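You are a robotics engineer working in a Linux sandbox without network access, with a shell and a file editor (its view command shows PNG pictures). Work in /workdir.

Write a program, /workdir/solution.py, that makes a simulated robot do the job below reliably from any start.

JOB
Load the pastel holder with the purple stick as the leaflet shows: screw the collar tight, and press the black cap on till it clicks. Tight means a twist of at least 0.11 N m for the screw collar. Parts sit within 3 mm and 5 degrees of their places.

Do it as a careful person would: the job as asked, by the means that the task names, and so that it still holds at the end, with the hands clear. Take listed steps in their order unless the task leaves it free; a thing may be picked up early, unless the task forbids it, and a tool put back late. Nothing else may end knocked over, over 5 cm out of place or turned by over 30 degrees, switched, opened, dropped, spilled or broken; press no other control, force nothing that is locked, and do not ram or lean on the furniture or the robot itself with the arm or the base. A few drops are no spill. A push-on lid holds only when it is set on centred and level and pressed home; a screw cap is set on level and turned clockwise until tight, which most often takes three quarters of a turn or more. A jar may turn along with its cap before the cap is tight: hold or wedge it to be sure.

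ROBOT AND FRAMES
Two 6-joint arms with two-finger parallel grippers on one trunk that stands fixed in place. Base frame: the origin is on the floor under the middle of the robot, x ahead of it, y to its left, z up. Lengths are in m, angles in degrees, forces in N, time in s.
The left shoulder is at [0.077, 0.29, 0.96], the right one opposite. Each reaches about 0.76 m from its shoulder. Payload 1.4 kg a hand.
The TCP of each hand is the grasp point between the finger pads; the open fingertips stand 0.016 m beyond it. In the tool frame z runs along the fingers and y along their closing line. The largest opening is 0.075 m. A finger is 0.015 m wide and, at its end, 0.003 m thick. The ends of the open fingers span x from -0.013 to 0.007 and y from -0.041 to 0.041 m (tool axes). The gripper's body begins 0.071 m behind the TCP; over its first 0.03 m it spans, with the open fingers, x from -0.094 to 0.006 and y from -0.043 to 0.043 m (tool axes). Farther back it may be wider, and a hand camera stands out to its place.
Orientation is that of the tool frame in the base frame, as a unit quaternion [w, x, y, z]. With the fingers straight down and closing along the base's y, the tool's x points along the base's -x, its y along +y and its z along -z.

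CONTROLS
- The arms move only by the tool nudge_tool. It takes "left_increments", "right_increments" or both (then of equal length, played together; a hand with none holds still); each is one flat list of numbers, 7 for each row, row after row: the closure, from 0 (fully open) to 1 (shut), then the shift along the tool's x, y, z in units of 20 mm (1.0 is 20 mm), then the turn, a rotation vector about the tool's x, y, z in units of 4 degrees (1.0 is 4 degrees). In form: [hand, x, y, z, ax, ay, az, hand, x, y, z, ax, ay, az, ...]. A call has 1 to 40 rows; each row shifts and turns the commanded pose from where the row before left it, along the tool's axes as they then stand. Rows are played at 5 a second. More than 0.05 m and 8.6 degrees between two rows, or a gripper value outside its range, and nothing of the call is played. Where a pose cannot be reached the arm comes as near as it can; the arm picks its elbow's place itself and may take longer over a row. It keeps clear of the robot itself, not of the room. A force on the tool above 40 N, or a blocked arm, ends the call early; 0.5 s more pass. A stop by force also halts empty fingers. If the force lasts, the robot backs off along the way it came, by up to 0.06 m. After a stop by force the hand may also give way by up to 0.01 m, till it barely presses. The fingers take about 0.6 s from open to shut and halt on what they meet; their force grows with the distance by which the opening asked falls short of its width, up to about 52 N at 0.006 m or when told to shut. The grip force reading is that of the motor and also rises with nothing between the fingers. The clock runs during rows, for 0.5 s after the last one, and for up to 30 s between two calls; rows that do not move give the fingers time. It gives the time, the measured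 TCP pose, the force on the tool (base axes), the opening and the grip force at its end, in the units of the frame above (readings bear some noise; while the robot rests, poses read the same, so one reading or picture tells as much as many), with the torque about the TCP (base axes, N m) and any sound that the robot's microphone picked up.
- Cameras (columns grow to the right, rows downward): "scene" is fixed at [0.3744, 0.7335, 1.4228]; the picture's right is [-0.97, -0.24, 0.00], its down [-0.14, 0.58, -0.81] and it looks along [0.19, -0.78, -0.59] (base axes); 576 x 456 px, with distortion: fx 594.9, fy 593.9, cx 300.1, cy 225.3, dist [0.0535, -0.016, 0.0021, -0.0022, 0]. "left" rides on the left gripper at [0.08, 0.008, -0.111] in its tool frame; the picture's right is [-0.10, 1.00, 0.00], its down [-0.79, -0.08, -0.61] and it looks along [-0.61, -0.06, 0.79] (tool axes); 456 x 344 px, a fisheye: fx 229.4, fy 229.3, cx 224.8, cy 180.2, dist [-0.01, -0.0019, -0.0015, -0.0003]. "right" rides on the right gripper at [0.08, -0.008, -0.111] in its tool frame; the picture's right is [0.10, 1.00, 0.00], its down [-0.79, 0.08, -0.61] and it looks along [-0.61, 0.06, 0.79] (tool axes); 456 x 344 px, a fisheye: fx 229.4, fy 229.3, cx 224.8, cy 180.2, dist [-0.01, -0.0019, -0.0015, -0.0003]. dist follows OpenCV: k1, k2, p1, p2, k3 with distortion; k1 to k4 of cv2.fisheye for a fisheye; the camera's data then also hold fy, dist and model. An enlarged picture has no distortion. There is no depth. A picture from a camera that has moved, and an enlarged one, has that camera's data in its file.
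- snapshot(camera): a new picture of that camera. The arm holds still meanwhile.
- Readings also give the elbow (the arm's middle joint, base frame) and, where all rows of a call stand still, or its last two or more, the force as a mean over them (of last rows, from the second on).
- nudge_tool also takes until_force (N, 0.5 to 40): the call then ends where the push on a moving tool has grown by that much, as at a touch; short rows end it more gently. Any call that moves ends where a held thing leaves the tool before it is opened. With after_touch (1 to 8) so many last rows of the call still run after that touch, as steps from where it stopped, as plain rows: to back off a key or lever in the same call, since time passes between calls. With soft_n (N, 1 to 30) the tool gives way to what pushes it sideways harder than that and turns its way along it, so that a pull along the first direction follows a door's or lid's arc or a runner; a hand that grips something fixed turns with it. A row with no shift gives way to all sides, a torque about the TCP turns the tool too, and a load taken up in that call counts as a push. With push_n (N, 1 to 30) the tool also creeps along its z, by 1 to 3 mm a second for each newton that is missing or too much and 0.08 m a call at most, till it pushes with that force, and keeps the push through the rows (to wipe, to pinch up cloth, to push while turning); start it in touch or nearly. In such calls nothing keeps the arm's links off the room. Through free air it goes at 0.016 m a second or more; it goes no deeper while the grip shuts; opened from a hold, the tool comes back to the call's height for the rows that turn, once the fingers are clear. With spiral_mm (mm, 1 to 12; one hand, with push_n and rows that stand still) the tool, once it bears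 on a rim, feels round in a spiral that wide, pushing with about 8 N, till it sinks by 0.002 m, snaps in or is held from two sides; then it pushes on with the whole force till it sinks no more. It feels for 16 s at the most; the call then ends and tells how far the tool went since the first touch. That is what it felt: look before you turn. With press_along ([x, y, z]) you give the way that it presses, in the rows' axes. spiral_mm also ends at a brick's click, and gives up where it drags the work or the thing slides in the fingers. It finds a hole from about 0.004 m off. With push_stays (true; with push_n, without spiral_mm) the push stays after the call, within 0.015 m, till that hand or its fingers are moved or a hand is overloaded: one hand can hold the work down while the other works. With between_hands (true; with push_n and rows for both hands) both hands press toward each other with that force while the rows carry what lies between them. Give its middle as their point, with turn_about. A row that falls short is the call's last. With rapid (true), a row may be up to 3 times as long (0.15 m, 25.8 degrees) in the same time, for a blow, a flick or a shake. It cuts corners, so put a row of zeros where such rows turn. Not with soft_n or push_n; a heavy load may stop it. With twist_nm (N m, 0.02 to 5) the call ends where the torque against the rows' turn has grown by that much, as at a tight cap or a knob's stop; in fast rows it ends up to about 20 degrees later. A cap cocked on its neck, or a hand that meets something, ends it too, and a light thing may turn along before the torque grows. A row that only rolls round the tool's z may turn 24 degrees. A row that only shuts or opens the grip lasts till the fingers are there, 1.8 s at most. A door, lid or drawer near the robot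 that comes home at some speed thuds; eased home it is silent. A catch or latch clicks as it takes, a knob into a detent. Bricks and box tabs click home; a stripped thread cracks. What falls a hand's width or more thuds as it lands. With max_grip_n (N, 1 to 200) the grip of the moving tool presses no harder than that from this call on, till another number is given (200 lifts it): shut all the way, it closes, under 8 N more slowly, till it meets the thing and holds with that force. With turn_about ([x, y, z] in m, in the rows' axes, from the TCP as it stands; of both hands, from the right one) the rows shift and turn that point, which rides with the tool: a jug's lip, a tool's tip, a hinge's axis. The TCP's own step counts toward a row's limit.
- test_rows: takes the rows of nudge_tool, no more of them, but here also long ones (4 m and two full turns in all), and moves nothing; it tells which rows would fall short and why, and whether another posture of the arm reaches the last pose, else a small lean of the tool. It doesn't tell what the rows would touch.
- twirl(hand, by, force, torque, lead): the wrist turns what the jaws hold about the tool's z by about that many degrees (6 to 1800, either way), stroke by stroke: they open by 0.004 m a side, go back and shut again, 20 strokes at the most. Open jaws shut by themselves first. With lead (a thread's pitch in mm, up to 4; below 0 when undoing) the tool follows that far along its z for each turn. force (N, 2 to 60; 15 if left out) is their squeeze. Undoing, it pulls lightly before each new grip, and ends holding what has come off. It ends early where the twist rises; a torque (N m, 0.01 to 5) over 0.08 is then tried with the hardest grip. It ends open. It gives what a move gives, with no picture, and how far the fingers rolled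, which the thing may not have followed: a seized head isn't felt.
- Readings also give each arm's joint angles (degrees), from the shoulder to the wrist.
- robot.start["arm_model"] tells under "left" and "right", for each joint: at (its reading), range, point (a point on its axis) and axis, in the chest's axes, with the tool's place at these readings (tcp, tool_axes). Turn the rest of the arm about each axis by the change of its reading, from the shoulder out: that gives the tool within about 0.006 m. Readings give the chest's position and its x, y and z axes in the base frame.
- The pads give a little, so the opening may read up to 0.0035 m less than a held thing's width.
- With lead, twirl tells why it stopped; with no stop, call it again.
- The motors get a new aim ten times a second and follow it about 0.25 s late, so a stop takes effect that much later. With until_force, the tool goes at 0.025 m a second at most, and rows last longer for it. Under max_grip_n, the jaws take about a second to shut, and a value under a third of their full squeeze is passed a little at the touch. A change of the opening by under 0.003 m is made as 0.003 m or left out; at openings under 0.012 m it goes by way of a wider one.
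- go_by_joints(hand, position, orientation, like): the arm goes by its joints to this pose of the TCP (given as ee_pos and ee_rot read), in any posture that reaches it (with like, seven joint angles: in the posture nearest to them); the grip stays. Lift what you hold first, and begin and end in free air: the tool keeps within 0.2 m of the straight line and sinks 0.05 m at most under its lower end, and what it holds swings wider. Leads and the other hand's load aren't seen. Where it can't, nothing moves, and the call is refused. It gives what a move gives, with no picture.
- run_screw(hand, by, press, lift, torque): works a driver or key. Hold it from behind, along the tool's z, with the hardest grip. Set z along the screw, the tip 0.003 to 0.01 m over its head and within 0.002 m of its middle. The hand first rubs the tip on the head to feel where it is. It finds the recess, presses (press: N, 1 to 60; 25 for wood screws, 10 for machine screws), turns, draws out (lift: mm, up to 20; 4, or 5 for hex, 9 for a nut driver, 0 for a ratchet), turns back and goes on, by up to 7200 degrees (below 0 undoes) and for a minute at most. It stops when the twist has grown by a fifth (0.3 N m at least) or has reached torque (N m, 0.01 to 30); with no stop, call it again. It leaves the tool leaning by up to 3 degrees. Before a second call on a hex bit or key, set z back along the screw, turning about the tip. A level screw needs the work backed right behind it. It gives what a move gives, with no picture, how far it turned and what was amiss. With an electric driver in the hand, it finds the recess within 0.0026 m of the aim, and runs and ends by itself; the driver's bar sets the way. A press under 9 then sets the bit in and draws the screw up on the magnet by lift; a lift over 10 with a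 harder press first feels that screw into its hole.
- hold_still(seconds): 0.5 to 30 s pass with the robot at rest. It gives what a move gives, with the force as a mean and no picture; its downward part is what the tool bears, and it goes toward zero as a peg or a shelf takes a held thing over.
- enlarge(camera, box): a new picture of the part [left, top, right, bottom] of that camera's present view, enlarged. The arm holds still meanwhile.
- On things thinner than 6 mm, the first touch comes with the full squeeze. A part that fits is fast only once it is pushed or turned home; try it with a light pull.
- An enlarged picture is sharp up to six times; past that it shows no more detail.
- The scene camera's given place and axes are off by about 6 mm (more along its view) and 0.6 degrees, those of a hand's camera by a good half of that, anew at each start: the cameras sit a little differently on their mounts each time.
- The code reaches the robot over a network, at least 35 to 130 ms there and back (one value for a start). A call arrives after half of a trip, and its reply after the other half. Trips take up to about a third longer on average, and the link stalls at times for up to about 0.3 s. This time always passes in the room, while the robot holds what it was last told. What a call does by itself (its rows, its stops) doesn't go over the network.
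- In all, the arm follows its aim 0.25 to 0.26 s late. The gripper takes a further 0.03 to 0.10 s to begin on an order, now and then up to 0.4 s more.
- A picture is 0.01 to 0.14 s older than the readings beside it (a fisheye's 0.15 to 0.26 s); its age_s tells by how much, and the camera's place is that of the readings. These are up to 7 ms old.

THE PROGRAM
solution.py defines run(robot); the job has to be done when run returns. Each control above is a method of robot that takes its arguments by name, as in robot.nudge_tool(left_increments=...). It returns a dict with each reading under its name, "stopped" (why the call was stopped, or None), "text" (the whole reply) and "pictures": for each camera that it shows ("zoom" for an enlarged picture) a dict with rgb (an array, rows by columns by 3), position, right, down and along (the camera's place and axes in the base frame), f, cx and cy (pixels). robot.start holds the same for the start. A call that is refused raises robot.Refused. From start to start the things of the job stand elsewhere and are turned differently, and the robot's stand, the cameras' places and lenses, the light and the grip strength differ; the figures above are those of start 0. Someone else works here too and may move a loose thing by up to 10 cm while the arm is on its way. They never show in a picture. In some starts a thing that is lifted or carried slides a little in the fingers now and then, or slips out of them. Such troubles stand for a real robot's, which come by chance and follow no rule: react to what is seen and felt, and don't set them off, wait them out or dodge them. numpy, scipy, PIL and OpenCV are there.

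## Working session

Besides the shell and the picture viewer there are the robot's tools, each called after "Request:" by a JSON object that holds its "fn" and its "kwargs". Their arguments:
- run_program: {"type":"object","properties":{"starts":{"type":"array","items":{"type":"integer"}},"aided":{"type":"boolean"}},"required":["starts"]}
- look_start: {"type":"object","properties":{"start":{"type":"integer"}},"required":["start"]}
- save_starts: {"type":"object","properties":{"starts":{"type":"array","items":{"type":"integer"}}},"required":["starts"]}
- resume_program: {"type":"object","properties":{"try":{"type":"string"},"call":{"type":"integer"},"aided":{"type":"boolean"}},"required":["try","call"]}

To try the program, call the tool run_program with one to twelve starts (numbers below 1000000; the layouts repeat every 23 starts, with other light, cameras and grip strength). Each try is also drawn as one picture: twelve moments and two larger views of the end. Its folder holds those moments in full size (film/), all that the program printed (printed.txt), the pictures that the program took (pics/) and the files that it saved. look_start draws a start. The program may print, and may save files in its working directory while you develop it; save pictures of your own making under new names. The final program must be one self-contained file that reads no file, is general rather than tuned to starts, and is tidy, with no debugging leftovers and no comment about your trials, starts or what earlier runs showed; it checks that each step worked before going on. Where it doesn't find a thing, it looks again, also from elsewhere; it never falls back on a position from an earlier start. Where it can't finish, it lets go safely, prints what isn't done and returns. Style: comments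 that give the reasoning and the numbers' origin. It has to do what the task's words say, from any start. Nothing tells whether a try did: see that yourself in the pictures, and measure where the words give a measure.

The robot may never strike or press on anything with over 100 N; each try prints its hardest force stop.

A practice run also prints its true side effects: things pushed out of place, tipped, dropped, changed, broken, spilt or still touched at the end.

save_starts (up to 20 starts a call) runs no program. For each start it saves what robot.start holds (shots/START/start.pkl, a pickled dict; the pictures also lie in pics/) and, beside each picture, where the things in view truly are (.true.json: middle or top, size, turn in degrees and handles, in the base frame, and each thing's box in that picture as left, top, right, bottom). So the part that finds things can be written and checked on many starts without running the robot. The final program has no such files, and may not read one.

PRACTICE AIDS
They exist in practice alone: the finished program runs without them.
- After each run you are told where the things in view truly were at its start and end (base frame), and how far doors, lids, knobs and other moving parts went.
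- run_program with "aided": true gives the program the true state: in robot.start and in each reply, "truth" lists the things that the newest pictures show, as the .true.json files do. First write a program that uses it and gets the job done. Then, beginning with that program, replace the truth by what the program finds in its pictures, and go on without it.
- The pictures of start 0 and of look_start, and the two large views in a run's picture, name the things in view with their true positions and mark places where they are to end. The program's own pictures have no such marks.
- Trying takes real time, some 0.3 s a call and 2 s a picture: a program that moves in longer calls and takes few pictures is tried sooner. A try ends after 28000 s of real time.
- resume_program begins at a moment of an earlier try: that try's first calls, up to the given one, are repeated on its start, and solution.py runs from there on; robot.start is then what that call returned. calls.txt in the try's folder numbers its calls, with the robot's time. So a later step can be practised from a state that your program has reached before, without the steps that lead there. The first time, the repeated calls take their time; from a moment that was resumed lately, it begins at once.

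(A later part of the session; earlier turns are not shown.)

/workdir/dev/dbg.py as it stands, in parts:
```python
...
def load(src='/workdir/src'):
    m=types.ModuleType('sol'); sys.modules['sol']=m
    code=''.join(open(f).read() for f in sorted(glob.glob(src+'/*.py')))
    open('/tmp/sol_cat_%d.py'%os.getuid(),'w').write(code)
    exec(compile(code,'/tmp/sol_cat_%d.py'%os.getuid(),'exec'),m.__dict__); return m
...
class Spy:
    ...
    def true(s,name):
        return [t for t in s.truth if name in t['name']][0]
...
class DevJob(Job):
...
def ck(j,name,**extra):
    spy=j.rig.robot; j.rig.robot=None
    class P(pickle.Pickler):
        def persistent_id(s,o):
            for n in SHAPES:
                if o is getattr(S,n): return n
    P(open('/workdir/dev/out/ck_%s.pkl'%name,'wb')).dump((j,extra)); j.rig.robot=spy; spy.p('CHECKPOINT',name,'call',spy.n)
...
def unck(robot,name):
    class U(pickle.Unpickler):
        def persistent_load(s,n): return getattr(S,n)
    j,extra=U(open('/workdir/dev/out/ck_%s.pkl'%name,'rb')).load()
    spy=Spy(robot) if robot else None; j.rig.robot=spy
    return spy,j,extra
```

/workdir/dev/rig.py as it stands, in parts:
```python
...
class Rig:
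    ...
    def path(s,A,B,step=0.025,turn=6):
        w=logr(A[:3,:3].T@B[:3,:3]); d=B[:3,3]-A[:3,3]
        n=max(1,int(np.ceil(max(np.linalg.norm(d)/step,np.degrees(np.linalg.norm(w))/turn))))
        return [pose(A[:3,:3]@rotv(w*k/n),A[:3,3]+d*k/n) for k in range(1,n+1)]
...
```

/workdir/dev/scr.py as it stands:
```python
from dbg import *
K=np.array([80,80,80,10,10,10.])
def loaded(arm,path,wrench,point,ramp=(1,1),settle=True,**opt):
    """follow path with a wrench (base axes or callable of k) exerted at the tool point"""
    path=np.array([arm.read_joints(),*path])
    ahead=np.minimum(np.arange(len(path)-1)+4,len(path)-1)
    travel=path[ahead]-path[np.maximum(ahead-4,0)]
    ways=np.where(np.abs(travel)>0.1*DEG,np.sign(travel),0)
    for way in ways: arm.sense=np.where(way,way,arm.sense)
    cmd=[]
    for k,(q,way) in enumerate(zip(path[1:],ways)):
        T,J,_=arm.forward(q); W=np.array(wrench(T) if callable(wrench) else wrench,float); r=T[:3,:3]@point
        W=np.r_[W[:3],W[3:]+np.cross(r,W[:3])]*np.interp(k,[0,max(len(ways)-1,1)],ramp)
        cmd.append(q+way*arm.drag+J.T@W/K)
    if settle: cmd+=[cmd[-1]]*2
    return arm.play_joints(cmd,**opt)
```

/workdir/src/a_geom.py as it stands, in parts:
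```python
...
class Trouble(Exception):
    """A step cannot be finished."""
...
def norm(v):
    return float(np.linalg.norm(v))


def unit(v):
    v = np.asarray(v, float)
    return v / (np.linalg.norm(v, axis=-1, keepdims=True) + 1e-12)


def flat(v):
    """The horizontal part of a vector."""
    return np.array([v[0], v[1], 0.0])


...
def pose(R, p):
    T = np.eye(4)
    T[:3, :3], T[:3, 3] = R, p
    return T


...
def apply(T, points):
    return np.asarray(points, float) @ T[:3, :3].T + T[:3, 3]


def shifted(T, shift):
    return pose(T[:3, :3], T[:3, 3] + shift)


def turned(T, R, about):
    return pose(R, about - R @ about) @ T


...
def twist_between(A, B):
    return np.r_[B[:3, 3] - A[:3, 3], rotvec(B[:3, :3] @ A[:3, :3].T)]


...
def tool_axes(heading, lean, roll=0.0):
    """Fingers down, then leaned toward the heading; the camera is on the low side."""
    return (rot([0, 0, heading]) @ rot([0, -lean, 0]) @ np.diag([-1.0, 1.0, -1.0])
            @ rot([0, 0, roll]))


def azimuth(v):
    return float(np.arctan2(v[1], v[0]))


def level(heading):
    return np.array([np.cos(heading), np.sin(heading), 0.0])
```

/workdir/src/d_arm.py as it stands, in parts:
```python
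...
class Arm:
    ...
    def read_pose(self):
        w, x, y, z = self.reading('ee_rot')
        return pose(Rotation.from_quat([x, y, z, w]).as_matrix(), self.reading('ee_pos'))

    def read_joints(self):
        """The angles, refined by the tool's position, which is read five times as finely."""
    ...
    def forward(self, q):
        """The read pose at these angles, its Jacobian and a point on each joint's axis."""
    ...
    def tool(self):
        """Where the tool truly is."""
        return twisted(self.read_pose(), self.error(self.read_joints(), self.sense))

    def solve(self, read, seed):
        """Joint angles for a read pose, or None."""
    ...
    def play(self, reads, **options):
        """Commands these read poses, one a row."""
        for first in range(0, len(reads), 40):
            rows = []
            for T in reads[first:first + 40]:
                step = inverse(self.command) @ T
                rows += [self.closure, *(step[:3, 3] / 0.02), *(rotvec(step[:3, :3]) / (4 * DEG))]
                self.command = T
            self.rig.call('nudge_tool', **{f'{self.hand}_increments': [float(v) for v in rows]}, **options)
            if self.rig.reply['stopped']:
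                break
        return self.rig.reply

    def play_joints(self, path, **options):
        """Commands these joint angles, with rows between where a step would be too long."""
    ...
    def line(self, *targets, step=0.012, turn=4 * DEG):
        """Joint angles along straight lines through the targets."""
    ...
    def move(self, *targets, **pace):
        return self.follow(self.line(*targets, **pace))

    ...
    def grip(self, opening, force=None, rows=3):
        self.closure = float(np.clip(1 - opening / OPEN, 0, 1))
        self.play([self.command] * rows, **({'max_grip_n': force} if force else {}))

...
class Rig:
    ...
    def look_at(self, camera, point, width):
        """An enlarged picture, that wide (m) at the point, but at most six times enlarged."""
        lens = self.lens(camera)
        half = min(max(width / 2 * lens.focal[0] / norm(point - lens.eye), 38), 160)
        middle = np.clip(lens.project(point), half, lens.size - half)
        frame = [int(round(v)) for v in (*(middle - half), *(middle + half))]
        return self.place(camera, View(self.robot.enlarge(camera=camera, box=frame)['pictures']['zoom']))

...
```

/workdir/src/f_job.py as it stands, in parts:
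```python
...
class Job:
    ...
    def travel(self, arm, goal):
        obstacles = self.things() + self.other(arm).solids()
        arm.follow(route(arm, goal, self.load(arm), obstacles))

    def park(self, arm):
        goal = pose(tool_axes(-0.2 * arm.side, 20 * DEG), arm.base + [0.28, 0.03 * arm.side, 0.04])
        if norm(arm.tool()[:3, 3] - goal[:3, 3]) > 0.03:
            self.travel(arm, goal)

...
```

```bash
cd /workdir && python3 - <<'E'
import re
s=open('src/d_arm.py').read()
s=s.replace("""            if self.rig.reply['stopped']:
                break
""","""            if self.rig.reply['stopped']:  # the robot then takes the pose that it has as its command
                self.command = self.read_pose()
                break
""")
open('src/d_arm.py','w').write(s)
E
cat > solution.py <<'E'
import sys; sys.path.insert(0,'/workdir/dev')
from scr import *
def run(robot):
    spy,j,ex=unck(robot,'collar_on'); P=spy.p; g=j.rig
    arm=j.arms['right']
    def log():
        q=arm.read_joints(); qc=arm.solve(last,q); tw=twist_between(arm.read_pose(),last)
        P('    dq',(qc-q)/DEG if qc is not None else None,'off %.0f mm %.1f deg'%(norm(tw[:3])*1e3,norm(tw[3:])/DEG))
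    j.park(j.arms['left'])
    arm.closure=1.0
    for lean,x,dirn in ((50,0.58,[0,0,-1]),(10,0.5,[0,0,-1]),(30,0.58,[0,0,-1])):
        P('=====',lean)
        T=pose(tool_axes(0,lean*DEG),[x,-0.28,0.80])
        j.travel(arm,T)
        T=shifted(T,-0.048*UP); arm.move(T,step=0.005)
        for f in range(6,36,3):
            q=arm.read_joints(); Tq,J,_=arm.forward(q); F=f*np.array(dirn,float); W=np.r_[F,np.cross(0.016*Tq[:3,2],F)]
            goal=q+J.T@W/K; last=arm.forward(goal)[0]
            arm.play_joints([goal]*5); P('PUSH',f); log()
            if g.reply['stopped']: P(g.reply['text']); break
        if not g.reply['stopped']: arm.play_joints(list(np.linspace(goal,arm.read_joints(),5)))
        arm.move(shifted(T,0.05*UP))
E

```

```text
(no output)
```

Request:
{"fn": "resume_program", "kwargs": {"try": "011_start3", "call": 141, "aided": true}}

```text
start 3: the program ran to its end; ended at 291 s after 30 calls; force stops 0; side effects: none; picture: runs/017_start3/film.png
truly, at the start (base frame, m): collet middle [0.475, -0.028, 0.762], turned -131.0 degrees; purple pastel stick middle [0.391, 0.175, 0.775], turned 81.0 degrees; screw collar middle [0.483, -0.09, 0.763], turned 124.0 degrees; holder cap middle [0.567, -0.114, 0.762], turned -97.0 degrees; orange pastel stick middle [0.487, 0.125, 0.775], turned -90.0 degrees; holder barrel middle [0.517, 0.05, 0.8], turned -90.0 degrees; loading board middle [0.487, 0.05, 0.76], turned -90.0 degrees; teal pastel stick middle [0.487, 0.225, 0.775], turned -90.0 degrees
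truly, at the end (base frame, m): purple pastel stick middle [0.517, 0.05, 0.867], turned 72.0 degrees; screw collar middle [0.517, 0.05, 0.865], turned 137.0 degrees; holder cap middle [0.57, -0.114, 0.762], turned -8.0 degrees; orange duster middle [0.649, -0.489, 0.755], its own corners [[0.668, -0.463, 0.741], [0.679, -0.547, 0.741], [0.608, -0.441, 0.741], [0.593, -0.378, 0.741]], 35% lying open; teal pastel stick middle [0.487, 0.225, 0.775], turned -90.0 degrees; orange pastel stick middle [0.487, 0.125, 0.775], turned -90.0 degrees; holder barrel middle [0.517, 0.05, 0.8], turned -85.0 degrees; loading board middle [0.487, 0.05, 0.76], turned -90.0 degrees; holder leaflet middle [0.772, 0.026, 0.873], turned -98.0 degrees; red duster middle [0.469, -0.653, 0.754], its own corners [[0.552, -0.592, 0.741], [0.548, -0.706, 0.741], [0.478, -0.767, 0.741], [0.348, -0.623, 0.741]], 42% lying open; purple duster middle [0.703, -0.718, 0.759], its own corners [[0.685, -0.598, 0.741], [0.707, -0.677, 0.741], [0.77, -0.796, 0.741], [0.643, -0.691, 0.741]], 31% lying open
```

```bash
cd /workdir && cat $(ls -d runs/* | tail -1)/log.txt | grep -v "^left_\|^chest\|^right_e" | cut -c1-200
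```

```text
#1 t234 l [341.4 329.1 958.6] F [-1.7 -0.7  0.4] M [0.02, 0.05, 0.02] op 46/0  
===== 50
#2 t238 r [ 581.1 -284.4  805.5] F [ 0.2 -0.5 -0.6] M [-0.01, 0.05, -0.01] op 33/0  
#3 t241 r [ 584.3 -285.7  762.5] F [ 1.1 -0.6  0.3] M [-0.01, 0.03, 0.01] op 0/0  
#4 t242 r [ 581.9 -285.5  759.6] F [1.9 0.  3.7] M [-0.02, -0.04, -0.02] op 0/0  
PUSH 6
    dq [ 0.   2.1  1.2  5.8 -0.1 -0.1] off 53 mm 9.1 deg
#5 t244 r [ 580.6 -285.6  757.7] F [3.3 0.2 5.7] M [0.0, -0.12, 0.03] op 0/0  
PUSH 9
    dq [ 0.   3.2  1.9  9.  -0.3 -0. ] off 81 mm 14.2 deg
#6 t246 r [ 582.8 -285.7  761. ] F [3.2 0.3 8.5] M [-0.02, -0.03, 0.02] op 0/0 stopped in row 5 (right hand): the arm was blocked (hand on something outside); the commanded pose is now the measured on
PUSH 12
    dq [ 0.   4.6  2.8 12.2 -0.4  0.1] off 114 mm 19.7 deg
t: 246.1
right_contact_force: [-0.2, 0.1, 1.4]
right_mean force: [3.23, 0.26, 8.51]
right_ft_torque: [-0.02, -0.03, 0.02]
right_opening: 0.0003
right_grasp_force: 0.0
right_joint angles: [2.6, 45.6, 0.0, 110.9, -28.3, 93.8, 2.2]
right joints allow a turn about the tool's z of: [110.0, -120.0]
stops so far: 1
stopped in row 5 (right hand): the arm was blocked (hand on something outside); the commanded pose is now the measured one
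#7 t248 r [ 583.  -281.7  804.6] F [ 0.3 -0.6 -0.5] M [-0.01, -0.02, 0.06] op 0/0  {'stops so far': 1}
===== 10
#8 t252 r [ 502.9 -281.8  799.8] F [ 0.5 -0.9  0.3] M [-0.02, -0.01, 0.0] op 0/0  {'stops so far': 1}
#9 t255 r [ 497.2 -281.8  756.5] F [-1.4  0.5  4.3] M [-0.01, 0.05, 0.0] op 0/0  {'stops so far': 1}
#10 t256 r [ 496.6 -281.4  755.8] F [0.1 0.  6.2] M [0.01, 0.05, 0.02] op 0/0  {'stops so far': 1}
PUSH 6
    dq [-0.1  1.7  1.  -0.  -0.2  0.1] off 20 mm 2.6 deg
#11 t258 r [ 496.3 -281.6  755.1] F [-0.4 -0.   8.5] M [-0.01, 0.03, 0.01] op 0/0  {'stops so far': 1}
PUSH 9
    dq [ 0.1  2.6  1.4  0.1 -0.1  0. ] off 31 mm 4.1 deg
#12 t260 r [ 496.3 -280.9  754.5] F [ 0.4 -0.5 11.5] M [0.02, 0.05, -0.01] op 0/0  {'stops so far': 1}
PUSH 12
    dq [-0.1  3.5  1.8  0.2 -0.3  0. ] off 41 mm 5.5 deg
#13 t261 r [ 495.9 -281.   753.8] F [ 0.3 -0.1 14.6] M [0.0, 0.04, 0.03] op 0/0  {'stops so far': 1}
PUSH 15
    dq [ 0.   4.4  2.3  0.1 -0.3  0.1] off 51 mm 6.8 deg
#14 t263 r [ 495.8 -281.   753.3] F [ 1.9 -0.2 18. ] M [-0.01, 0.11, 0.02] op 0/0  {'stops so far': 1}
PUSH 18
    dq [ 0.   5.3  2.8  0.1 -0.4  0.1] off 61 mm 8.2 deg
#15 t264 r [ 495.6 -280.3  752.6] F [ 1.7 -0.4 20.9] M [0.0, 0.1, 0.01] op 0/0  {'stops so far': 1}
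PUSH 21
    dq [-0.1  6.2  3.3  0.  -0.5  0.1] off 71 mm 9.4 deg
#16 t266 r [ 494.  -280.3  751.2] F [ 1.1 -0.2 23.6] M [-0.01, 0.15, -0.01] op 0/0  {'stops so far': 1}
PUSH 24
    dq [ 0.   7.1  3.5  0.  -0.5  0.2] off 80 mm 10.7 deg
#17 t267 r [ 492.8 -280.1  750.4] F [ 0.5 -0.2 26.7] M [0.02, 0.11, 0.03] op 0/0  {'stops so far': 1}
PUSH 27
    dq [-0.   8.   4.1 -0.3 -0.6  0.2] off 89 mm 11.7 deg
#18 t269 r [ 491.2 -280.1  746.4] F [ 1.8 -0.6 28.7] M [-0.01, 0.13, -0.02] op 0/0  {'stops so far': 1}
PUSH 30
    dq [-0.   8.4  4.5 -0.3 -0.6  0.2] off 96 mm 12.6 deg
#19 t270 r [ 490.7 -280.4  744.8] F [ 2.1 -0.1 32. ] M [0.03, 0.17, -0.02] op 0/0  {'stops so far': 1}
PUSH 33
    dq [ 0.   9.5  5.  -0.8 -0.7  0.2] off 107 mm 13.8 deg
#20 t272 r [ 497.  -280.7  755.9] F [-2.5  0.9  4.5] M [-0.04, -0.01, -0.02] op 0/0  {'stops so far': 1}
#21 t274 r [ 500.8 -281.3  797.1] F [2.9 1.  0.5] M [-0.02, 0.02, -0.02] op 0/0  {'stops so far': 1}
===== 30
#22 t276 r [ 576.7 -280.4  797.5] F [-1.3 -0.2 -0.6] M [0.03, 0.03, -0.02] op 0/0  {'stops so far': 1}
#23 t279 r [ 575.7 -282.4  759.7] F [-6.   0.3  4.3] M [0.03, 0.01, 0.01] op 0/0  {'stops so far': 1}
#24 t281 r [ 574.4 -280.3  758.5] F [-1.8 -0.1  6.5] M [-0.05, -0.01, 0.0] op 0/0  {'stops so far': 1}
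PUSH 6
    dq [-0.2  2.1  1.3  2.9 -0.1 -0. ] off 39 mm 6.2 deg
#25 t283 r [ 573.8 -279.5  757.7] F [1.  0.  8.7] M [-0.02, 0.01, 0.02] op 0/0  {'stops so far': 1}
PUSH 9
    dq [-0.1  3.2  1.9  4.6 -0.2 -0. ] off 59 mm 9.6 deg
#26 t284 r [ 572.5 -279.1  756.6] F [ 0.5 -0.1 11.1] M [0.03, 0.0, 0.02] op 0/0  {'stops so far': 1}
PUSH 12
    dq [-0.1  4.2  2.6  5.8 -0.4  0.1] off 78 mm 12.6 deg
#27 t286 r [ 571.6 -278.7  755.4] F [ 0.8 -0.4 13.9] M [-0.04, -0.02, 0.03] op 0/0  {'stops so far': 1}
PUSH 15
    dq [-0.   5.3  3.2  7.4 -0.4  0. ] off 96 mm 15.8 deg
#28 t287 r [ 571.3 -279.   754.5] F [ 1.1 -0.2 18.3] M [-0.05, -0.05, -0.01] op 0/0  {'stops so far': 1}
PUSH 18
    dq [ 0.1  6.3  3.8  8.9 -0.4  0. ] off 115 mm 19.0 deg
#29 t289 r [ 575.  -279.7  759.7] F [-0.1 -0.  20.6] M [-0.01, 0.01, 0.0] op 0/0 stopped in row 5 (right hand): the arm was blocked (hand on something outside); the commanded pose is now the measured 
PUSH 21
    dq [ 0.   8.   4.6 10.5 -0.8  0.2] off 140 mm 23.1 deg
t: 289.4
right_contact_force: [-1.5, 0.1, 4.6]
right_mean force: [-0.05, -0.01, 20.58]
right_ft_torque: [-0.01, 0.01, 0.0]
right_opening: 0.0003
right_grasp_force: 0.2
right_joint angles: [2.9, 50.3, 0.0, 86.7, 13.1, 92.7, 2.7]
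right joints allow a turn about the tool's z of: [110.0, -120.0]
stops so far: 2
stopped in row 5 (right hand): the arm was blocked (hand on something outside); the commanded pose is now the measured one
#30 t291 r [ 580.6 -284.2  796.7] F [ 1.2 -0.7 -0.3] M [-0.03, -0.03, -0.04] op 0/0  {'stops so far': 2}
```

```bash
cd /workdir && cat > solution.py <<'E'
import sys; sys.path.insert(0,'/workdir/dev')
from scr import *
def run(robot):
    spy,j,ex=unck(robot,'scr12'); P=spy.p; g=j.rig
    arm=j.arms['left']
    def look():
        g.look_at('scene',C,0.1); tr={t['name']:t for t in spy.truth}
        q=arm.read_joints()
        P('    rel',(tr['screw collar']['yaw']-tr['holder barrel']['yaw'])%360,*['%s %s y%s t%s |'%(t['name'].split()[-1],t['centre'],t['yaw'],t['tilt']) for t in spy.truth if t['name'] in('screw collar','holder barrel','loading board')],'dq',(arm.solve(arm.command,q)-q)/DEG)
        if abs(tr['holder barrel']['tilt'])>10: raise Trouble('tipped')
    C=np.array([0.517,0.05,0.861]); pt=np.array([0,0,PAD])
    def at(h,dz=0,lean=35): return pose(tool_axes(h*DEG,lean*DEG),C+dz*UP)@pose(np.eye(3),-PAD*UP)
    arm.closure=1-0.055/OPEN
    for down,side,hd in ((12,0,0),(18,4,-28),(20,7,-28),(20,10,-28)):
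        P('=====',down,side,hd)
        arm.move(*[at(h,0.012) for h in np.linspace(azimuth(arm.tool()[:3,2])/DEG,-8,12)],turn=7*DEG)
        arm.move(at(-8),step=0.004)
        arm.grip(0,200,rows=4); look()
        W=np.r_[-down*UP+side*level(hd*DEG),0,0,0.]
        loaded(arm,[arm.read_joints()]*4,W,pt,(0.15,0.6))
        for f in (1,1):
            loaded(arm,[arm.read_joints()]*3,W,pt)
        look()
        T=arm.tool(); c=apply(T,pt); ax=unit(UP*0.113+flat(c-C))
        for a,b in ((0,-20),(-20,-40)):
            loaded(arm,arm.line(*[turned(T,rot(ax*h*DEG),c) for h in np.linspace(a,b,9)[1:]]),W,pt)
            arm.play([arm.command]*5); look()
        if not g.reply['stopped']: loaded(arm,[arm.read_joints()]*4,W,pt,(0.75,0))
        arm.grip(0.055); look()
    ck(j,'wedge')
    arm.move(at(-45,0.04))
E

```

```text
(no output)
```

Request:
{"fn": "resume_program", "kwargs": {"try": "015_start3", "call": 312, "aided": true}}

```text
start 3: the program ran to its end; ended at 625 s after 69 calls; force stops 0; side effects: none; picture: runs/018_start3/film.png
truly, at the start (base frame, m): collet middle [0.475, -0.028, 0.762], turned -131.0 degrees; purple pastel stick middle [0.391, 0.175, 0.775], turned 81.0 degrees; screw collar middle [0.483, -0.09, 0.763], turned 124.0 degrees; holder cap middle [0.567, -0.114, 0.762], turned -97.0 degrees; orange pastel stick middle [0.487, 0.125, 0.775], turned -90.0 degrees; holder barrel middle [0.517, 0.05, 0.8], turned -90.0 degrees; loading board middle [0.487, 0.05, 0.76], turned -90.0 degrees; teal pastel stick middle [0.487, 0.225, 0.775], turned -90.0 degrees
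truly, at the end (base frame, m): purple pastel stick middle [0.519, 0.05, 0.867], turned -71.0 degrees; screw collar middle [0.519, 0.05, 0.861], turned -5.0 degrees; holder cap middle [0.571, -0.115, 0.762], turned -8.0 degrees; holder barrel middle [0.519, 0.05, 0.8], turned 133.0 degrees; orange pastel stick middle [0.489, 0.125, 0.775], turned -90.0 degrees; loading board middle [0.489, 0.05, 0.76], turned -90.0 degrees; teal pastel stick middle [0.489, 0.225, 0.775], turned -90.0 degrees; holder leaflet middle [0.772, 0.026, 0.873], turned -98.0 degrees; orange duster middle [0.649, -0.489, 0.755], its own corners [[0.668, -0.463, 0.741], [0.679, -0.547, 0.741], [0.608, -0.441, 0.741], [0.593, -0.378, 0.741]], 35% lying open; red duster middle [0.469, -0.653, 0.754], its own corners [[0.552, -0.592, 0.741], [0.548, -0.706, 0.741], [0.478, -0.767, 0.741], [0.348, -0.623, 0.741]], 42% lying open
```

```bash
cd /workdir && cat $(ls -d runs/* | tail -1)/log.txt | grep -v "op 55"
```

```text
===== 12 0 0
#3 t534 l [513.2  52.7 867.4] F [-0.4  0.5  0. ] M [0.03, 0.05, 0.0] op 33/54  
    rel 234.0 collar [0.517, 0.053, 0.861] y147.0 t1 | barrel [0.517, 0.051, 0.801] y-87.0 t1 | board [0.487, 0.05, 0.76] y-90.0 t0 | dq [ 0.4  0.4 -0.4  0.1  0.7  0.2]
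#5 t536 l [513.1  54.6 865.7] F [ 0.9 -0.4  7.2] M [0.01, 0.0, 0.04] op 33/54  
#6 t538 l [512.3  55.3 864.3] F [ 1.2 -1.5 12.5] M [0.04, 0.0, 0.02] op 33/54  
#7 t539 l [512.2  55.5 864.2] F [ 1.1 -1.3 13.3] M [0.08, 0.06, 0.01] op 33/54  
    rel 234.0 collar [0.517, 0.053, 0.861] y147.0 t1 | barrel [0.517, 0.051, 0.801] y-87.0 t1 | board [0.487, 0.05, 0.76] y-90.0 t0 | dq [ 0.   4.4  2.6  7.1 -0.8 -0.2]
#9 t542 l [511.8  57.8 864.9] F [ 2.  -2.4 10.9] M [0.01, 0.08, 0.11] op 33/54  
#10 t544 l [511.7  58.  864.9] F [ 1.9 -2.1 11.6] M [0.04, 0.01, 0.02] op 33/54  
    rel 233.0 collar [0.516, 0.053, 0.861] y126.0 t2 | barrel [0.516, 0.051, 0.801] y-107.0 t2 | board [0.487, 0.05, 0.76] y-90.0 t0 | dq [-0.2  3.4  2.9  7.4  0.5 -0.6]
#12 t546 l [512.4  58.8 864.8] F [-2.8 -0.1 12.8] M [0.02, 0.03, 0.14] op 33/54  
#13 t548 l [512.4  58.7 864.8] F [-2.7 -0.1 12.5] M [0.02, 0.02, 0.08] op 33/54  
    rel 233.0 collar [0.516, 0.052, 0.861] y106.0 t1 | barrel [0.517, 0.05, 0.801] y-127.0 t1 | board [0.487, 0.05, 0.76] y-90.0 t0 | dq [-0.3  5.   2.7  7.   1.9 -0.6]
#15 t550 l [513.8  56.7 868.6] F [-1.4  0.1  2.4] M [0.03, 0.07, 0.0] op 33/54  
    rel 233.0 collar [0.517, 0.05, 0.861] y106.0 t0 | barrel [0.517, 0.05, 0.8] y-127.0 t0 | board [0.487, 0.05, 0.76] y-90.0 t0 | dq [-0.   0.3  0.1  0.3  0.4 -0. ]
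===== 18 4 -28
#20 t558 l [513.1  53.3 865.5] F [ 0.6 -0.4  0. ] M [0.01, 0.02, -0.02] op 33/54  
    rel 234.0 collar [0.517, 0.053, 0.861] y106.0 t1 | barrel [0.517, 0.051, 0.801] y-128.0 t1 | board [0.487, 0.05, 0.76] y-90.0 t0 | dq [ 0.5  0.2 -0.4  0.   0.9  0.3]
#22 t560 l [512.8  54.7 862.9] F [-1.1  0.   7.9] M [0.05, 0.03, 0.04] op 33/54  
#23 t562 l [514.6  54.  860.9] F [-2.5  0.5 15.6] M [0.17, 0.02, 0.02] op 33/54  
#24 t563 l [515.3  53.5 860.5] F [-2.9  1.  16.7] M [0.11, 0.09, 0.05] op 33/54  
    rel 233.0 collar [0.52, 0.051, 0.861] y105.0 t2 | barrel [0.519, 0.05, 0.801] y-128.0 t2 | board [0.487, 0.05, 0.76] y-90.0 t0 | dq [-0.   6.1  3.4  5.2 -1.2  0.1]
#26 t566 l [516.7  56.2 861.6] F [-1.6 -0.8 16. ] M [0.1, 0.11, 0.13] op 33/54  
#27 t568 l [516.7  56.1 861.6] F [-1.5 -0.2 16.4] M [0.07, 0.08, 0.07] op 33/54  
    rel 233.0 collar [0.521, 0.051, 0.861] y85.0 t2 | barrel [0.519, 0.051, 0.801] y-148.0 t2 | board [0.487, 0.05, 0.76] y-90.0 t0 | dq [-0.3  5.3  3.4  6.5  0.6 -0.7]
#29 t570 l [518.5  57.1 861.7] F [-5.7  0.8 18.2] M [0.01, 0.08, 0.22] op 33/54  
#30 t572 l [518.4  56.7 861.7] F [-5.1  1.3 18.3] M [0.02, 0.1, 0.1] op 33/54  
    rel 222.0 collar [0.522, 0.049, 0.861] y65.0 t2 | barrel [0.519, 0.05, 0.801] y-157.0 t3 | board [0.488, 0.05, 0.76] y-90.0 t0 | dq [-0.2  6.8  3.2  5.8  3.3 -1.2]
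#32 t574 l [518.9  54.9 866.5] F [-2.3  0.9  3.5] M [0.01, -0.02, 0.03] op 33/54  
    rel 222.0 collar [0.517, 0.051, 0.861] y65.0 t0 | barrel [0.517, 0.051, 0.8] y-157.0 t0 | board [0.488, 0.05, 0.76] y-90.0 t0 | dq [0.1 0.4 0.1 0.  0.7 0. ]
===== 20 7 -28
#37 t582 l [513.5  53.3 867.2] F [-0.1  0.3  0.2] M [-0.04, 0.0, -0.02] op 32/55  
    rel 222.0 collar [0.518, 0.053, 0.861] y66.0 t2 | barrel [0.518, 0.051, 0.801] y-156.0 t2 | board [0.488, 0.05, 0.76] y-90.0 t0 | dq [ 0.4  0.5 -0.6  0.3  0.7  0.3]
#39 t584 l [514.2  54.6 864.5] F [-1.1  0.1  9. ] M [0.15, 0.13, 0.08] op 32/54  
#40 t586 l [516.4  54.2 862.4] F [-3.7  1.  17.4] M [0.23, 0.1, 0.03] op 32/54  
#41 t588 l [517.5  53.6 862.5] F [-4.5  1.1 18.1] M [0.2, 0.14, 0.05] op 32/54  
    rel 222.0 collar [0.521, 0.051, 0.861] y66.0 t2 | barrel [0.519, 0.05, 0.801] y-156.0 t2 | board [0.488, 0.05, 0.76] y-90.0 t0 | dq [-0.   6.7  3.2  2.9 -1.4  0.5]
#43 t590 l [520.   55.9 863.1] F [-3.9 -0.2 17.4] M [0.17, -0.02, 0.26] op 32/54  
#44 t592 l [519.8  55.5 863.1] F [-3.5 -0.1 17.1] M [0.16, -0.01, 0.08] op 32/54  
    rel 222.0 collar [0.523, 0.05, 0.861] y46.0 t3 | barrel [0.52, 0.051, 0.801] y-176.0 t3 | board [0.488, 0.05, 0.76] y-90.0 t0 | dq [-0.4  5.7  3.3  4.7  1.  -0.5]
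#46 t594 l [521.8  57.4 863.4] F [-8.5  2.3 20.3] M [0.0, 0.07, 0.36] op 32/54  
#47 t596 l [521.4  56.5 863. ] F [-8.4  2.2 20.2] M [0.11, 0.01, 0.18] op 32/54  
    rel 221.0 collar [0.524, 0.049, 0.861] y26.0 t4 | barrel [0.52, 0.05, 0.801] y165.0 t4 | board [0.488, 0.05, 0.76] y-90.0 t0 | dq [-0.2  7.2  3.   3.9  4.1 -1.8]
#49 t598 l [521.7  54.7 868.2] F [-3.7  0.8  4. ] M [0.06, -0.27, 0.08] op 32/54  
    rel 221.0 collar [0.518, 0.05, 0.861] y26.0 t0 | barrel [0.518, 0.05, 0.8] y165.0 t0 | board [0.488, 0.05, 0.76] y-90.0 t0 | dq [ 0.   0.5  0.2 -0.1  0.5 -0.1]
===== 20 10 -28
#54 t607 l [514.5  53.3 867.1] F [-0.4  0.4  0.3] M [-0.01, 0.03, 0.06] op 33/54  
    rel 222.0 collar [0.518, 0.052, 0.861] y27.0 t1 | barrel [0.518, 0.051, 0.801] y165.0 t1 | board [0.488, 0.05, 0.76] y-90.0 t0 | dq [ 0.5  0.4 -0.7  0.6  0.9  0.3]
#56 t609 l [516.5  53.1 864.6] F [-1.6  0.5  8.4] M [0.19, 0.19, 0.01] op 33/54  
#57 t610 l [520.9  51.  862.4] F [-6.5  2.7 16.7] M [0.29, 0.11, 0.03] op 33/54  
#58 t612 l [521.8  50.4 862.1] F [-6.8  2.3 18.1] M [0.24, 0.08, 0.04] op 33/54  
    rel 222.0 collar [0.525, 0.048, 0.861] y29.0 t4 | barrel [0.521, 0.049, 0.801] y167.0 t4 | board [0.488, 0.05, 0.76] y-90.0 t0 | dq [-0.   6.4  2.7 -0.3 -1.3  0.7]
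#60 t614 l [523.7  53.5 862.6] F [-8.2  2.2 19.8] M [0.19, 0.12, 0.21] op 32/54  
#61 t616 l [523.7  53.  862.5] F [-7.3  2.2 19.5] M [0.3, 0.14, 0.05] op 32/54  
    rel 222.0 collar [0.524, 0.049, 0.861] y15.0 t4 | barrel [0.521, 0.05, 0.801] y153.0 t4 | board [0.488, 0.05, 0.76] y-90.0 t0 | dq [-0.4  6.6  3.1  0.6  1.6 -0.2]
#63 t619 l [525.2  55.6 862.8] F [-12.4   3.3  21.2] M [0.28, -0.01, 0.31] op 32/54  
#64 t620 l [525.3  54.6 862.9] F [-11.2   3.6  20.9] M [0.33, -0.02, 0.09] op 32/54  
    rel 222.0 collar [0.525, 0.049, 0.861] y-3.0 t4 | barrel [0.521, 0.05, 0.801] y135.0 t4 | board [0.489, 0.05, 0.76] y-90.0 t0 | dq [-0.5  7.2  2.5 -0.5  4.4 -1.7]
#66 t622 l [524.6  52.7 867.7] F [-2.7  0.3  4.4] M [0.09, -0.39, 0.08] op 32/54  
    rel 222.0 collar [0.519, 0.05, 0.861] y-5.0 t0 | barrel [0.519, 0.05, 0.8] y133.0 t0 | board [0.489, 0.05, 0.76] y-90.0 t0 | dq [ 0.1  0.5  0.1 -0.2  0.8  0.4]
CHECKPOINT wedge call 68
```

```bash
cd /workdir && cat > solution.py <<'E'
import sys; sys.path.insert(0,'/workdir/dev')
from scr import *
np.set_printoptions(precision=2)
def run(robot):
    spy,j,ex=unck(robot,'collar_on'); P=spy.p; g=j.rig; spy.quiet=True
    arm=j.arms['left']; rng=np.random.default_rng(0)
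    T=pose(tool_axes(-28*DEG,45*DEG),[0.51,0.055,0.94]); arm.move(T)
    q0=arm.read_joints(); arm.play_joints([q0]*3); q0=arm.read_joints()
    way=np.array([0,0,0,1,1,0.]); way[3]=-np.sign(arm.forward(q0)[1][2,3])
    for name,back,ramp,rest in (('step1.5',1.5,1,3),('ramp1.5',1.5,4,3),('step0.8',0.8,1,3),('step3',3,2,4)):
        P('=====',name); E=[]
        for k in range(8):
            q=arm.read_joints(); goal=q.copy(); goal[3:5]=q0[3:5]+rng.uniform(-.5,.5,2)*DEG
            b=goal-way*(back*DEG+arm.drag); c=goal+way*arm.drag
            arm.play_joints([b]*3+[c-way*back*DEG*s for s in np.linspace(1,0,ramp+1)[1:]]+[c]*rest)
            q1=arm.read_joints()
            arm.play_joints([q1]*2); q2=arm.read_joints()
            P('miss',(q1-goal)/DEG,'relax',(q2-q1)/DEG); E.append((q2-goal)/DEG)
        P('   sd',np.std(E,0),'mean',np.mean(E,0))
    P('arc')
    w=np.eye(6)[1]*-np.sign(arm.forward(q0)[1][2,1])
    for k in range(3):
      for s in (1,-1):
        q=arm.read_joints()
        arm.play_joints([q+s*w*(arm.drag[1]+a*DEG) for a in (0,.3,.6,.9,1.2,1.2,1.2)]); q1=arm.read_joints(); P(s,(q1-q)/DEG)
E

```

```text
(no output)
```

Request:
{"fn": "resume_program", "kwargs": {"try": "011_start3", "call": 141}}

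```text
start 3: the program ran to its end; ended at 347 s after 72 calls; force stops 0; side effects: none; picture: runs/019_start3/film.png
truly, at the start (base frame, m): collet middle [0.475, -0.028, 0.762], turned -131.0 degrees; purple pastel stick middle [0.391, 0.175, 0.775], turned 81.0 degrees; screw collar middle [0.483, -0.09, 0.763], turned 124.0 degrees; holder cap middle [0.567, -0.114, 0.762], turned -97.0 degrees; orange pastel stick middle [0.487, 0.125, 0.775], turned -90.0 degrees; holder barrel middle [0.517, 0.05, 0.8], turned -90.0 degrees; loading board middle [0.487, 0.05, 0.76], turned -90.0 degrees; teal pastel stick middle [0.487, 0.225, 0.775], turned -90.0 degrees
truly, at the end (base frame, m): purple pastel stick middle [0.517, 0.05, 0.867], turned 72.0 degrees; screw collar middle [0.517, 0.05, 0.865], turned 137.0 degrees; holder cap middle [0.57, -0.114, 0.762], turned -8.0 degrees; holder barrel middle [0.517, 0.05, 0.8], turned -85.0 degrees; orange pastel stick middle [0.487, 0.125, 0.775], turned -90.0 degrees; loading board middle [0.487, 0.05, 0.76], turned -90.0 degrees; teal pastel stick middle [0.487, 0.225, 0.775], turned -90.0 degrees; holder leaflet middle [0.772, 0.026, 0.873], turned -98.0 degrees
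```

```bash
cd /workdir && cat $(ls -d runs/* | tail -1)/log.txt
```

```text
===== step1.5
miss [ 0.   -0.    0.01 -0.04 -0.24 -0.02] relax [ 0.05 -0.01  0.02  0.   -0.09 -0.02]
miss [-0.02  0.05 -0.02 -0.06 -0.25  0.06] relax [-0.    0.01 -0.   -0.01 -0.06 -0.03]
miss [-0.03 -0.04  0.05  0.17 -0.08 -0.03] relax [ 0.01  0.01 -0.01 -0.    0.    0.  ]
miss [ 0.01 -0.01 -0.02  0.29 -0.11 -0.  ] relax [ 0.02 -0.01 -0.    0.01 -0.06  0.01]
miss [-0.07  0.02  0.02 -0.22 -0.38 -0.04] relax [ 0.01 -0.03  0.08 -0.1  -0.1   0.08]
miss [-0.03  0.01  0.   -0.63 -0.45 -0.02] relax [ 0.06  0.   -0.02  0.09 -0.04  0.05]
miss [-0.01 -0.01  0.02  0.36 -0.14 -0.05] relax [-0.01 -0.   -0.01  0.   -0.06 -0.  ]
miss [-0.06 -0.05  0.    0.1  -0.43 -0.02] relax [ 0.03  0.05 -0.02 -0.04 -0.08  0.03]
   sd [0.04 0.02 0.04 0.29 0.15 0.03] mean [-0.01 -0.    0.01 -0.01 -0.32 -0.  ]
===== ramp1.5
miss [ 0.02 -0.04  0.04 -0.15 -0.25 -0.  ] relax [ 0.05 -0.    0.01 -0.   -0.06 -0.01]
miss [-0.01  0.01 -0.   -0.27 -0.17  0.03] relax [-0.   -0.    0.03 -0.07 -0.1   0.02]
miss [-0.05 -0.01  0.01 -0.25 -0.37 -0.02] relax [ 0.03  0.01 -0.   -0.01 -0.03  0.03]
miss [-0.03 -0.01  0.03 -0.47 -0.21 -0.13] relax [ 0.12  0.01 -0.03  0.08 -0.03  0.12]
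miss [-0.03 -0.01  0.02 -0.29 -0.17 -0.03] relax [ 0.01  0.03  0.   -0.02 -0.08  0.02]
miss [ 0.   -0.08  0.03  0.16 -0.06 -0.01] relax [ 0.   -0.    0.01 -0.04 -0.09  0.02]
miss [-0.02  0.04 -0.05  0.02 -0.2  -0.02] relax [ 0.08  0.01  0.01 -0.08 -0.08  0.01]
miss [ 0.01 -0.01 -0.02 -0.1  -0.    0.04] relax [ 0.03 -0.    0.01 -0.   -0.06 -0.02]
   sd [0.04 0.03 0.03 0.16 0.1  0.02] mean [ 0.02 -0.01  0.01 -0.19 -0.24  0.  ]
===== step0.8
miss [-0.04 -0.02  0.04  0.09 -0.29  0.01] relax [ 0.04 -0.01  0.01 -0.   -0.07 -0.05]
miss [-0.05 -0.02 -0.01  0.19 -0.4  -0.02] relax [ 0.01 -0.01  0.04 -0.07 -0.05  0.01]
miss [-0.06 -0.    0.02 -0.01 -0.3   0.01] relax [ 0.04  0.   -0.   -0.   -0.04  0.01]
miss [ 0.04 -0.03  0.02  0.3  -0.11  0.04] relax [ 0.    0.02  0.01 -0.06 -0.11 -0.05]
miss [-0.03  0.02 -0.04  0.02 -0.17  0.04] relax [ 0.03 -0.05  0.05 -0.05 -0.12 -0.03]
miss [-0.03  0.03 -0.06  0.18 -0.15  0.02] relax [ 0.03 -0.04  0.06 -0.05 -0.16  0.  ]
miss [-0.03  0.04 -0.02 -0.09 -0.03 -0.01] relax [ 0.02  0.    0.   -0.03 -0.05  0.01]
miss [ 0.01 -0.04 -0.    0.07 -0.04 -0.03] relax [ 0.    0.01 -0.01  0.02 -0.06  0.03]
   sd [0.02 0.02 0.02 0.1  0.12 0.02] mean [-0.   -0.01  0.01  0.06 -0.27 -0.  ]
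===== step3
miss [-0.11  0.02  0.01  0.01 -0.46  0.03] relax [ 0.06  0.    0.01  0.02 -0.06 -0.07]
miss [-0.04 -0.02  0.03  0.32 -0.39  0.03] relax [ 0.01  0.01 -0.01 -0.02 -0.1   0.02]
miss [ 0.07 -0.02  0.01  0.24 -0.02 -0.02] relax [ 0.03  0.01 -0.01 -0.01 -0.11 -0.02]
miss [-0.1  -0.   -0.05  0.25 -0.3   0.  ] relax [ 0.02 -0.01  0.03  0.   -0.08  0.03]
miss [ 0.06 -0.    0.    0.05  0.05  0.01] relax [ 0.06  0.   -0.01  0.03 -0.05 -0.01]
miss [-0.03  0.01 -0.03  0.35 -0.12  0.02] relax [ 0.01 -0.02  0.02 -0.02 -0.14 -0.01]
miss [-0.02 -0.01  0.01  0.44 -0.17 -0.  ] relax [ 0.06  0.01 -0.03  0.03  0.01  0.03]
miss [-0.02 -0.    0.02  0.48 -0.01 -0.06] relax [ 0.03  0.    0.   -0.01 -0.04  0.03]
   sd [0.06 0.01 0.02 0.15 0.19 0.03] mean [ 0.01 -0.    0.    0.27 -0.25 -0.  ]
arc
1 [-0.07  0.92  0.05 -0.06 -0.07 -0.01]
-1 [-0.04 -0.99 -0.11  0.08 -0.04  0.03]
1 [ 0.05  1.09  0.08 -0.06  0.08 -0.03]
-1 [-0.06 -1.02 -0.08  0.08 -0.04  0.02]
1 [-0.02  0.99  0.07 -0.09 -0.06 -0.02]
-1 [ 0.02 -0.93 -0.07  0.11  0.04  0.02]
```

```bash
cd /workdir && python3 - <<'E'
import glob,json,pickle,numpy as np
np.set_printoptions(precision=3,suppress=True,linewidth=200)
for k in range(23):
    s=pickle.load(open(f'shots/{k}/start.pkl','rb')); p=s['pictures']['scene']
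    tr={}
    for f in glob.glob(f'shots/{k}/pics/*.true.json')+glob.glob(f'shots/{k}/*.true.json'):
        d=json.load(open(f)); 
        for t in (d if isinstance(d,list) else d.get('things',[])): tr[t['name']]=t
    B=np.array(tr['holder barrel']['centre'])
    out=f"{k:2d} cam{np.array(p['position'])} f{p['f']:.0f} B{B[:2]} "
    for n in ('collet','screw collar','holder cap','purple pastel stick'):
        t=tr.get(n); out+=' | '+(f"{int((t['centre'][0]-B[0])*1e3):4d},{int((t['centre'][1]-B[1])*1e3):4d} t{t['tilt']:2d}" +(f" y{int(t['yaw'])}" if t['tilt']>60 else '') if t else 'none')
    print(out)
E
```

```text
 0 cam[0.374 0.734 1.423] f595 B[0.617 0.1  ]  |  -93, -33 t 0 |  -99,-236 t16 | -135,-155 t90 y-81 |   34, 109 t 0
 1 cam[ 0.163 -0.249  1.767] f561 B[0.467 0.1  ]  |  -77,-139 t 0 | -123, -42 t 0 |  -47,-249 t90 y-132 |   20, 187 t 0
 2 cam[ 0.418 -0.728  1.433] f553 B[ 0.517 -0.05 ]  |  -77,-246 t 0 | -102,-137 t 0 |   -9,-209 t90 y49 |  -68, 159 t 0
 3 cam[0.077 0.655 1.337] f619 B[0.517 0.05 ]  |  -42, -78 t 0 |  -34,-140 t 0 |   49,-164 t90 y-97 | -126, 124 t 0
 4 cam[0.317 0.587 1.464] f594 B[0.517 0.05 ]  |  -49, -27 t 0 |  106, -80 t90 y-91 | -124, -60 t90 y42 |  -80, 150 t 0
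 5 cam[ 0.244 -0.473  1.541] f619 B[0.517 0.   ]  | -110,-128 t 0 |   21, -64 t 0 |  -78, -82 t90 y34 |   20,  90 t 0
 6 cam[ 0.14  -1.047  1.554] f619 B[ 0.567 -0.1  ]  | -118, -52 t 0 |  -41, -56 t 0 |  -71,-170 t90 y-163 |  -66, 143 t 0
 7 cam[ 0.312 -0.151  1.723] f464 B[ 0.567 -0.1  ]  |  -46, -61 t 0 |  -61,  -9 t 0 | -167, -80 t90 y176 | -119, 154 t 0
 8 cam[ 0.336 -0.627  1.432] f581 B[0.567 0.   ]  | -167,-147 t90 y90 | -127, -37 t 0 |  -56,-123 t90 y-27 |  -98, 147 t 0
 9 cam[ 0.376 -0.676  1.454] f566 B[0.517 0.05 ]  |  -54,-245 t90 y1 | -123, -92 t 0 |   55,-184 t90 y-43 |  -96, 122 t 0
10 cam[0.24  0.491 1.543] f619 B[0.517 0.05 ]  |  -56,-215 t 0 |  -76, -39 t 0 |   67,-147 t90 y167 | -104, 112 t 0
11 cam[0.067 0.344 2.063] f619 B[ 0.467 -0.1  ]  |  -86,-137 t 0 |  -10,-208 t 0 | -122, -92 t90 y120 |   62, 109 t 0
12 cam[-0.053  0.9    1.572] f619 B[0.517 0.05 ]  |   65, -46 t 0 | -129,-129 t 0 |  -83, -32 t90 y-133 |  -73, 161 t 0
13 cam[ 0.387 -0.46   1.56 ] f573 B[0.517 0.1  ]  |  -62,-139 t 0 |   54,-163 t 0 |  -56,-275 t90 y62 |   46,  82 t 0
14 cam[-0.047  0.642  1.259] f586 B[0.467 0.05 ]  |  -37,-105 t 0 | -135,-181 t 0 |   79, -24 t90 y149 |  -71, 108 t 0
15 cam[-0.044  0.493  1.826] f619 B[ 0.517 -0.05 ]  |   39, -79 t 0 |  -47,-250 t 0 | -120,-194 t90 y-45 | -101, 121 t 0
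16 cam[0.383 1.077 1.575] f619 B[0.467 0.1  ]  |   44,-193 t 0 |  -98,-234 t18 |   54,  -1 t90 y100 |    0, 102 t 0
17 cam[ 0.269 -0.63   1.449] f578 B[0.517 0.   ]  |   58, -84 t 0 | -111,-228 t26 |  -84,-149 t90 y-136 |   18, 207 t 0
18 cam[0.281 0.509 1.431] f619 B[ 0.567 -0.05 ]  | -100,-161 t 0 |  -41,-173 t 0 |  -49, -36 t90 y100 | -103, 113 t 0
19 cam[ 0.179 -0.822  1.747] f619 B[ 0.517 -0.05 ]  |  -31,-128 t 0 |  -62, -46 t 0 |  -33,-238 t103 y-128 |   17, 200 t 0
20 cam[ 0.309 -0.605  1.655] f619 B[0.567 0.   ]  |  -88, -12 t 0 |  -10,-229 t25 |  -77, -84 t90 y-40 |    4, 211 t 0
21 cam[0.335 0.663 1.366] f596 B[0.567 0.   ]  |  -13,-121 t 0 |  -44,-210 t 0 | -159,-103 t90 y143 |  -58, 164 t 0
22 cam[0.208 0.554 1.351] f613 B[0.517 0.05 ]  |  -48, -50 t 0 |  -94, -20 t 0 |   67,-122 t90 y150 |   -1, 141 t 0
```

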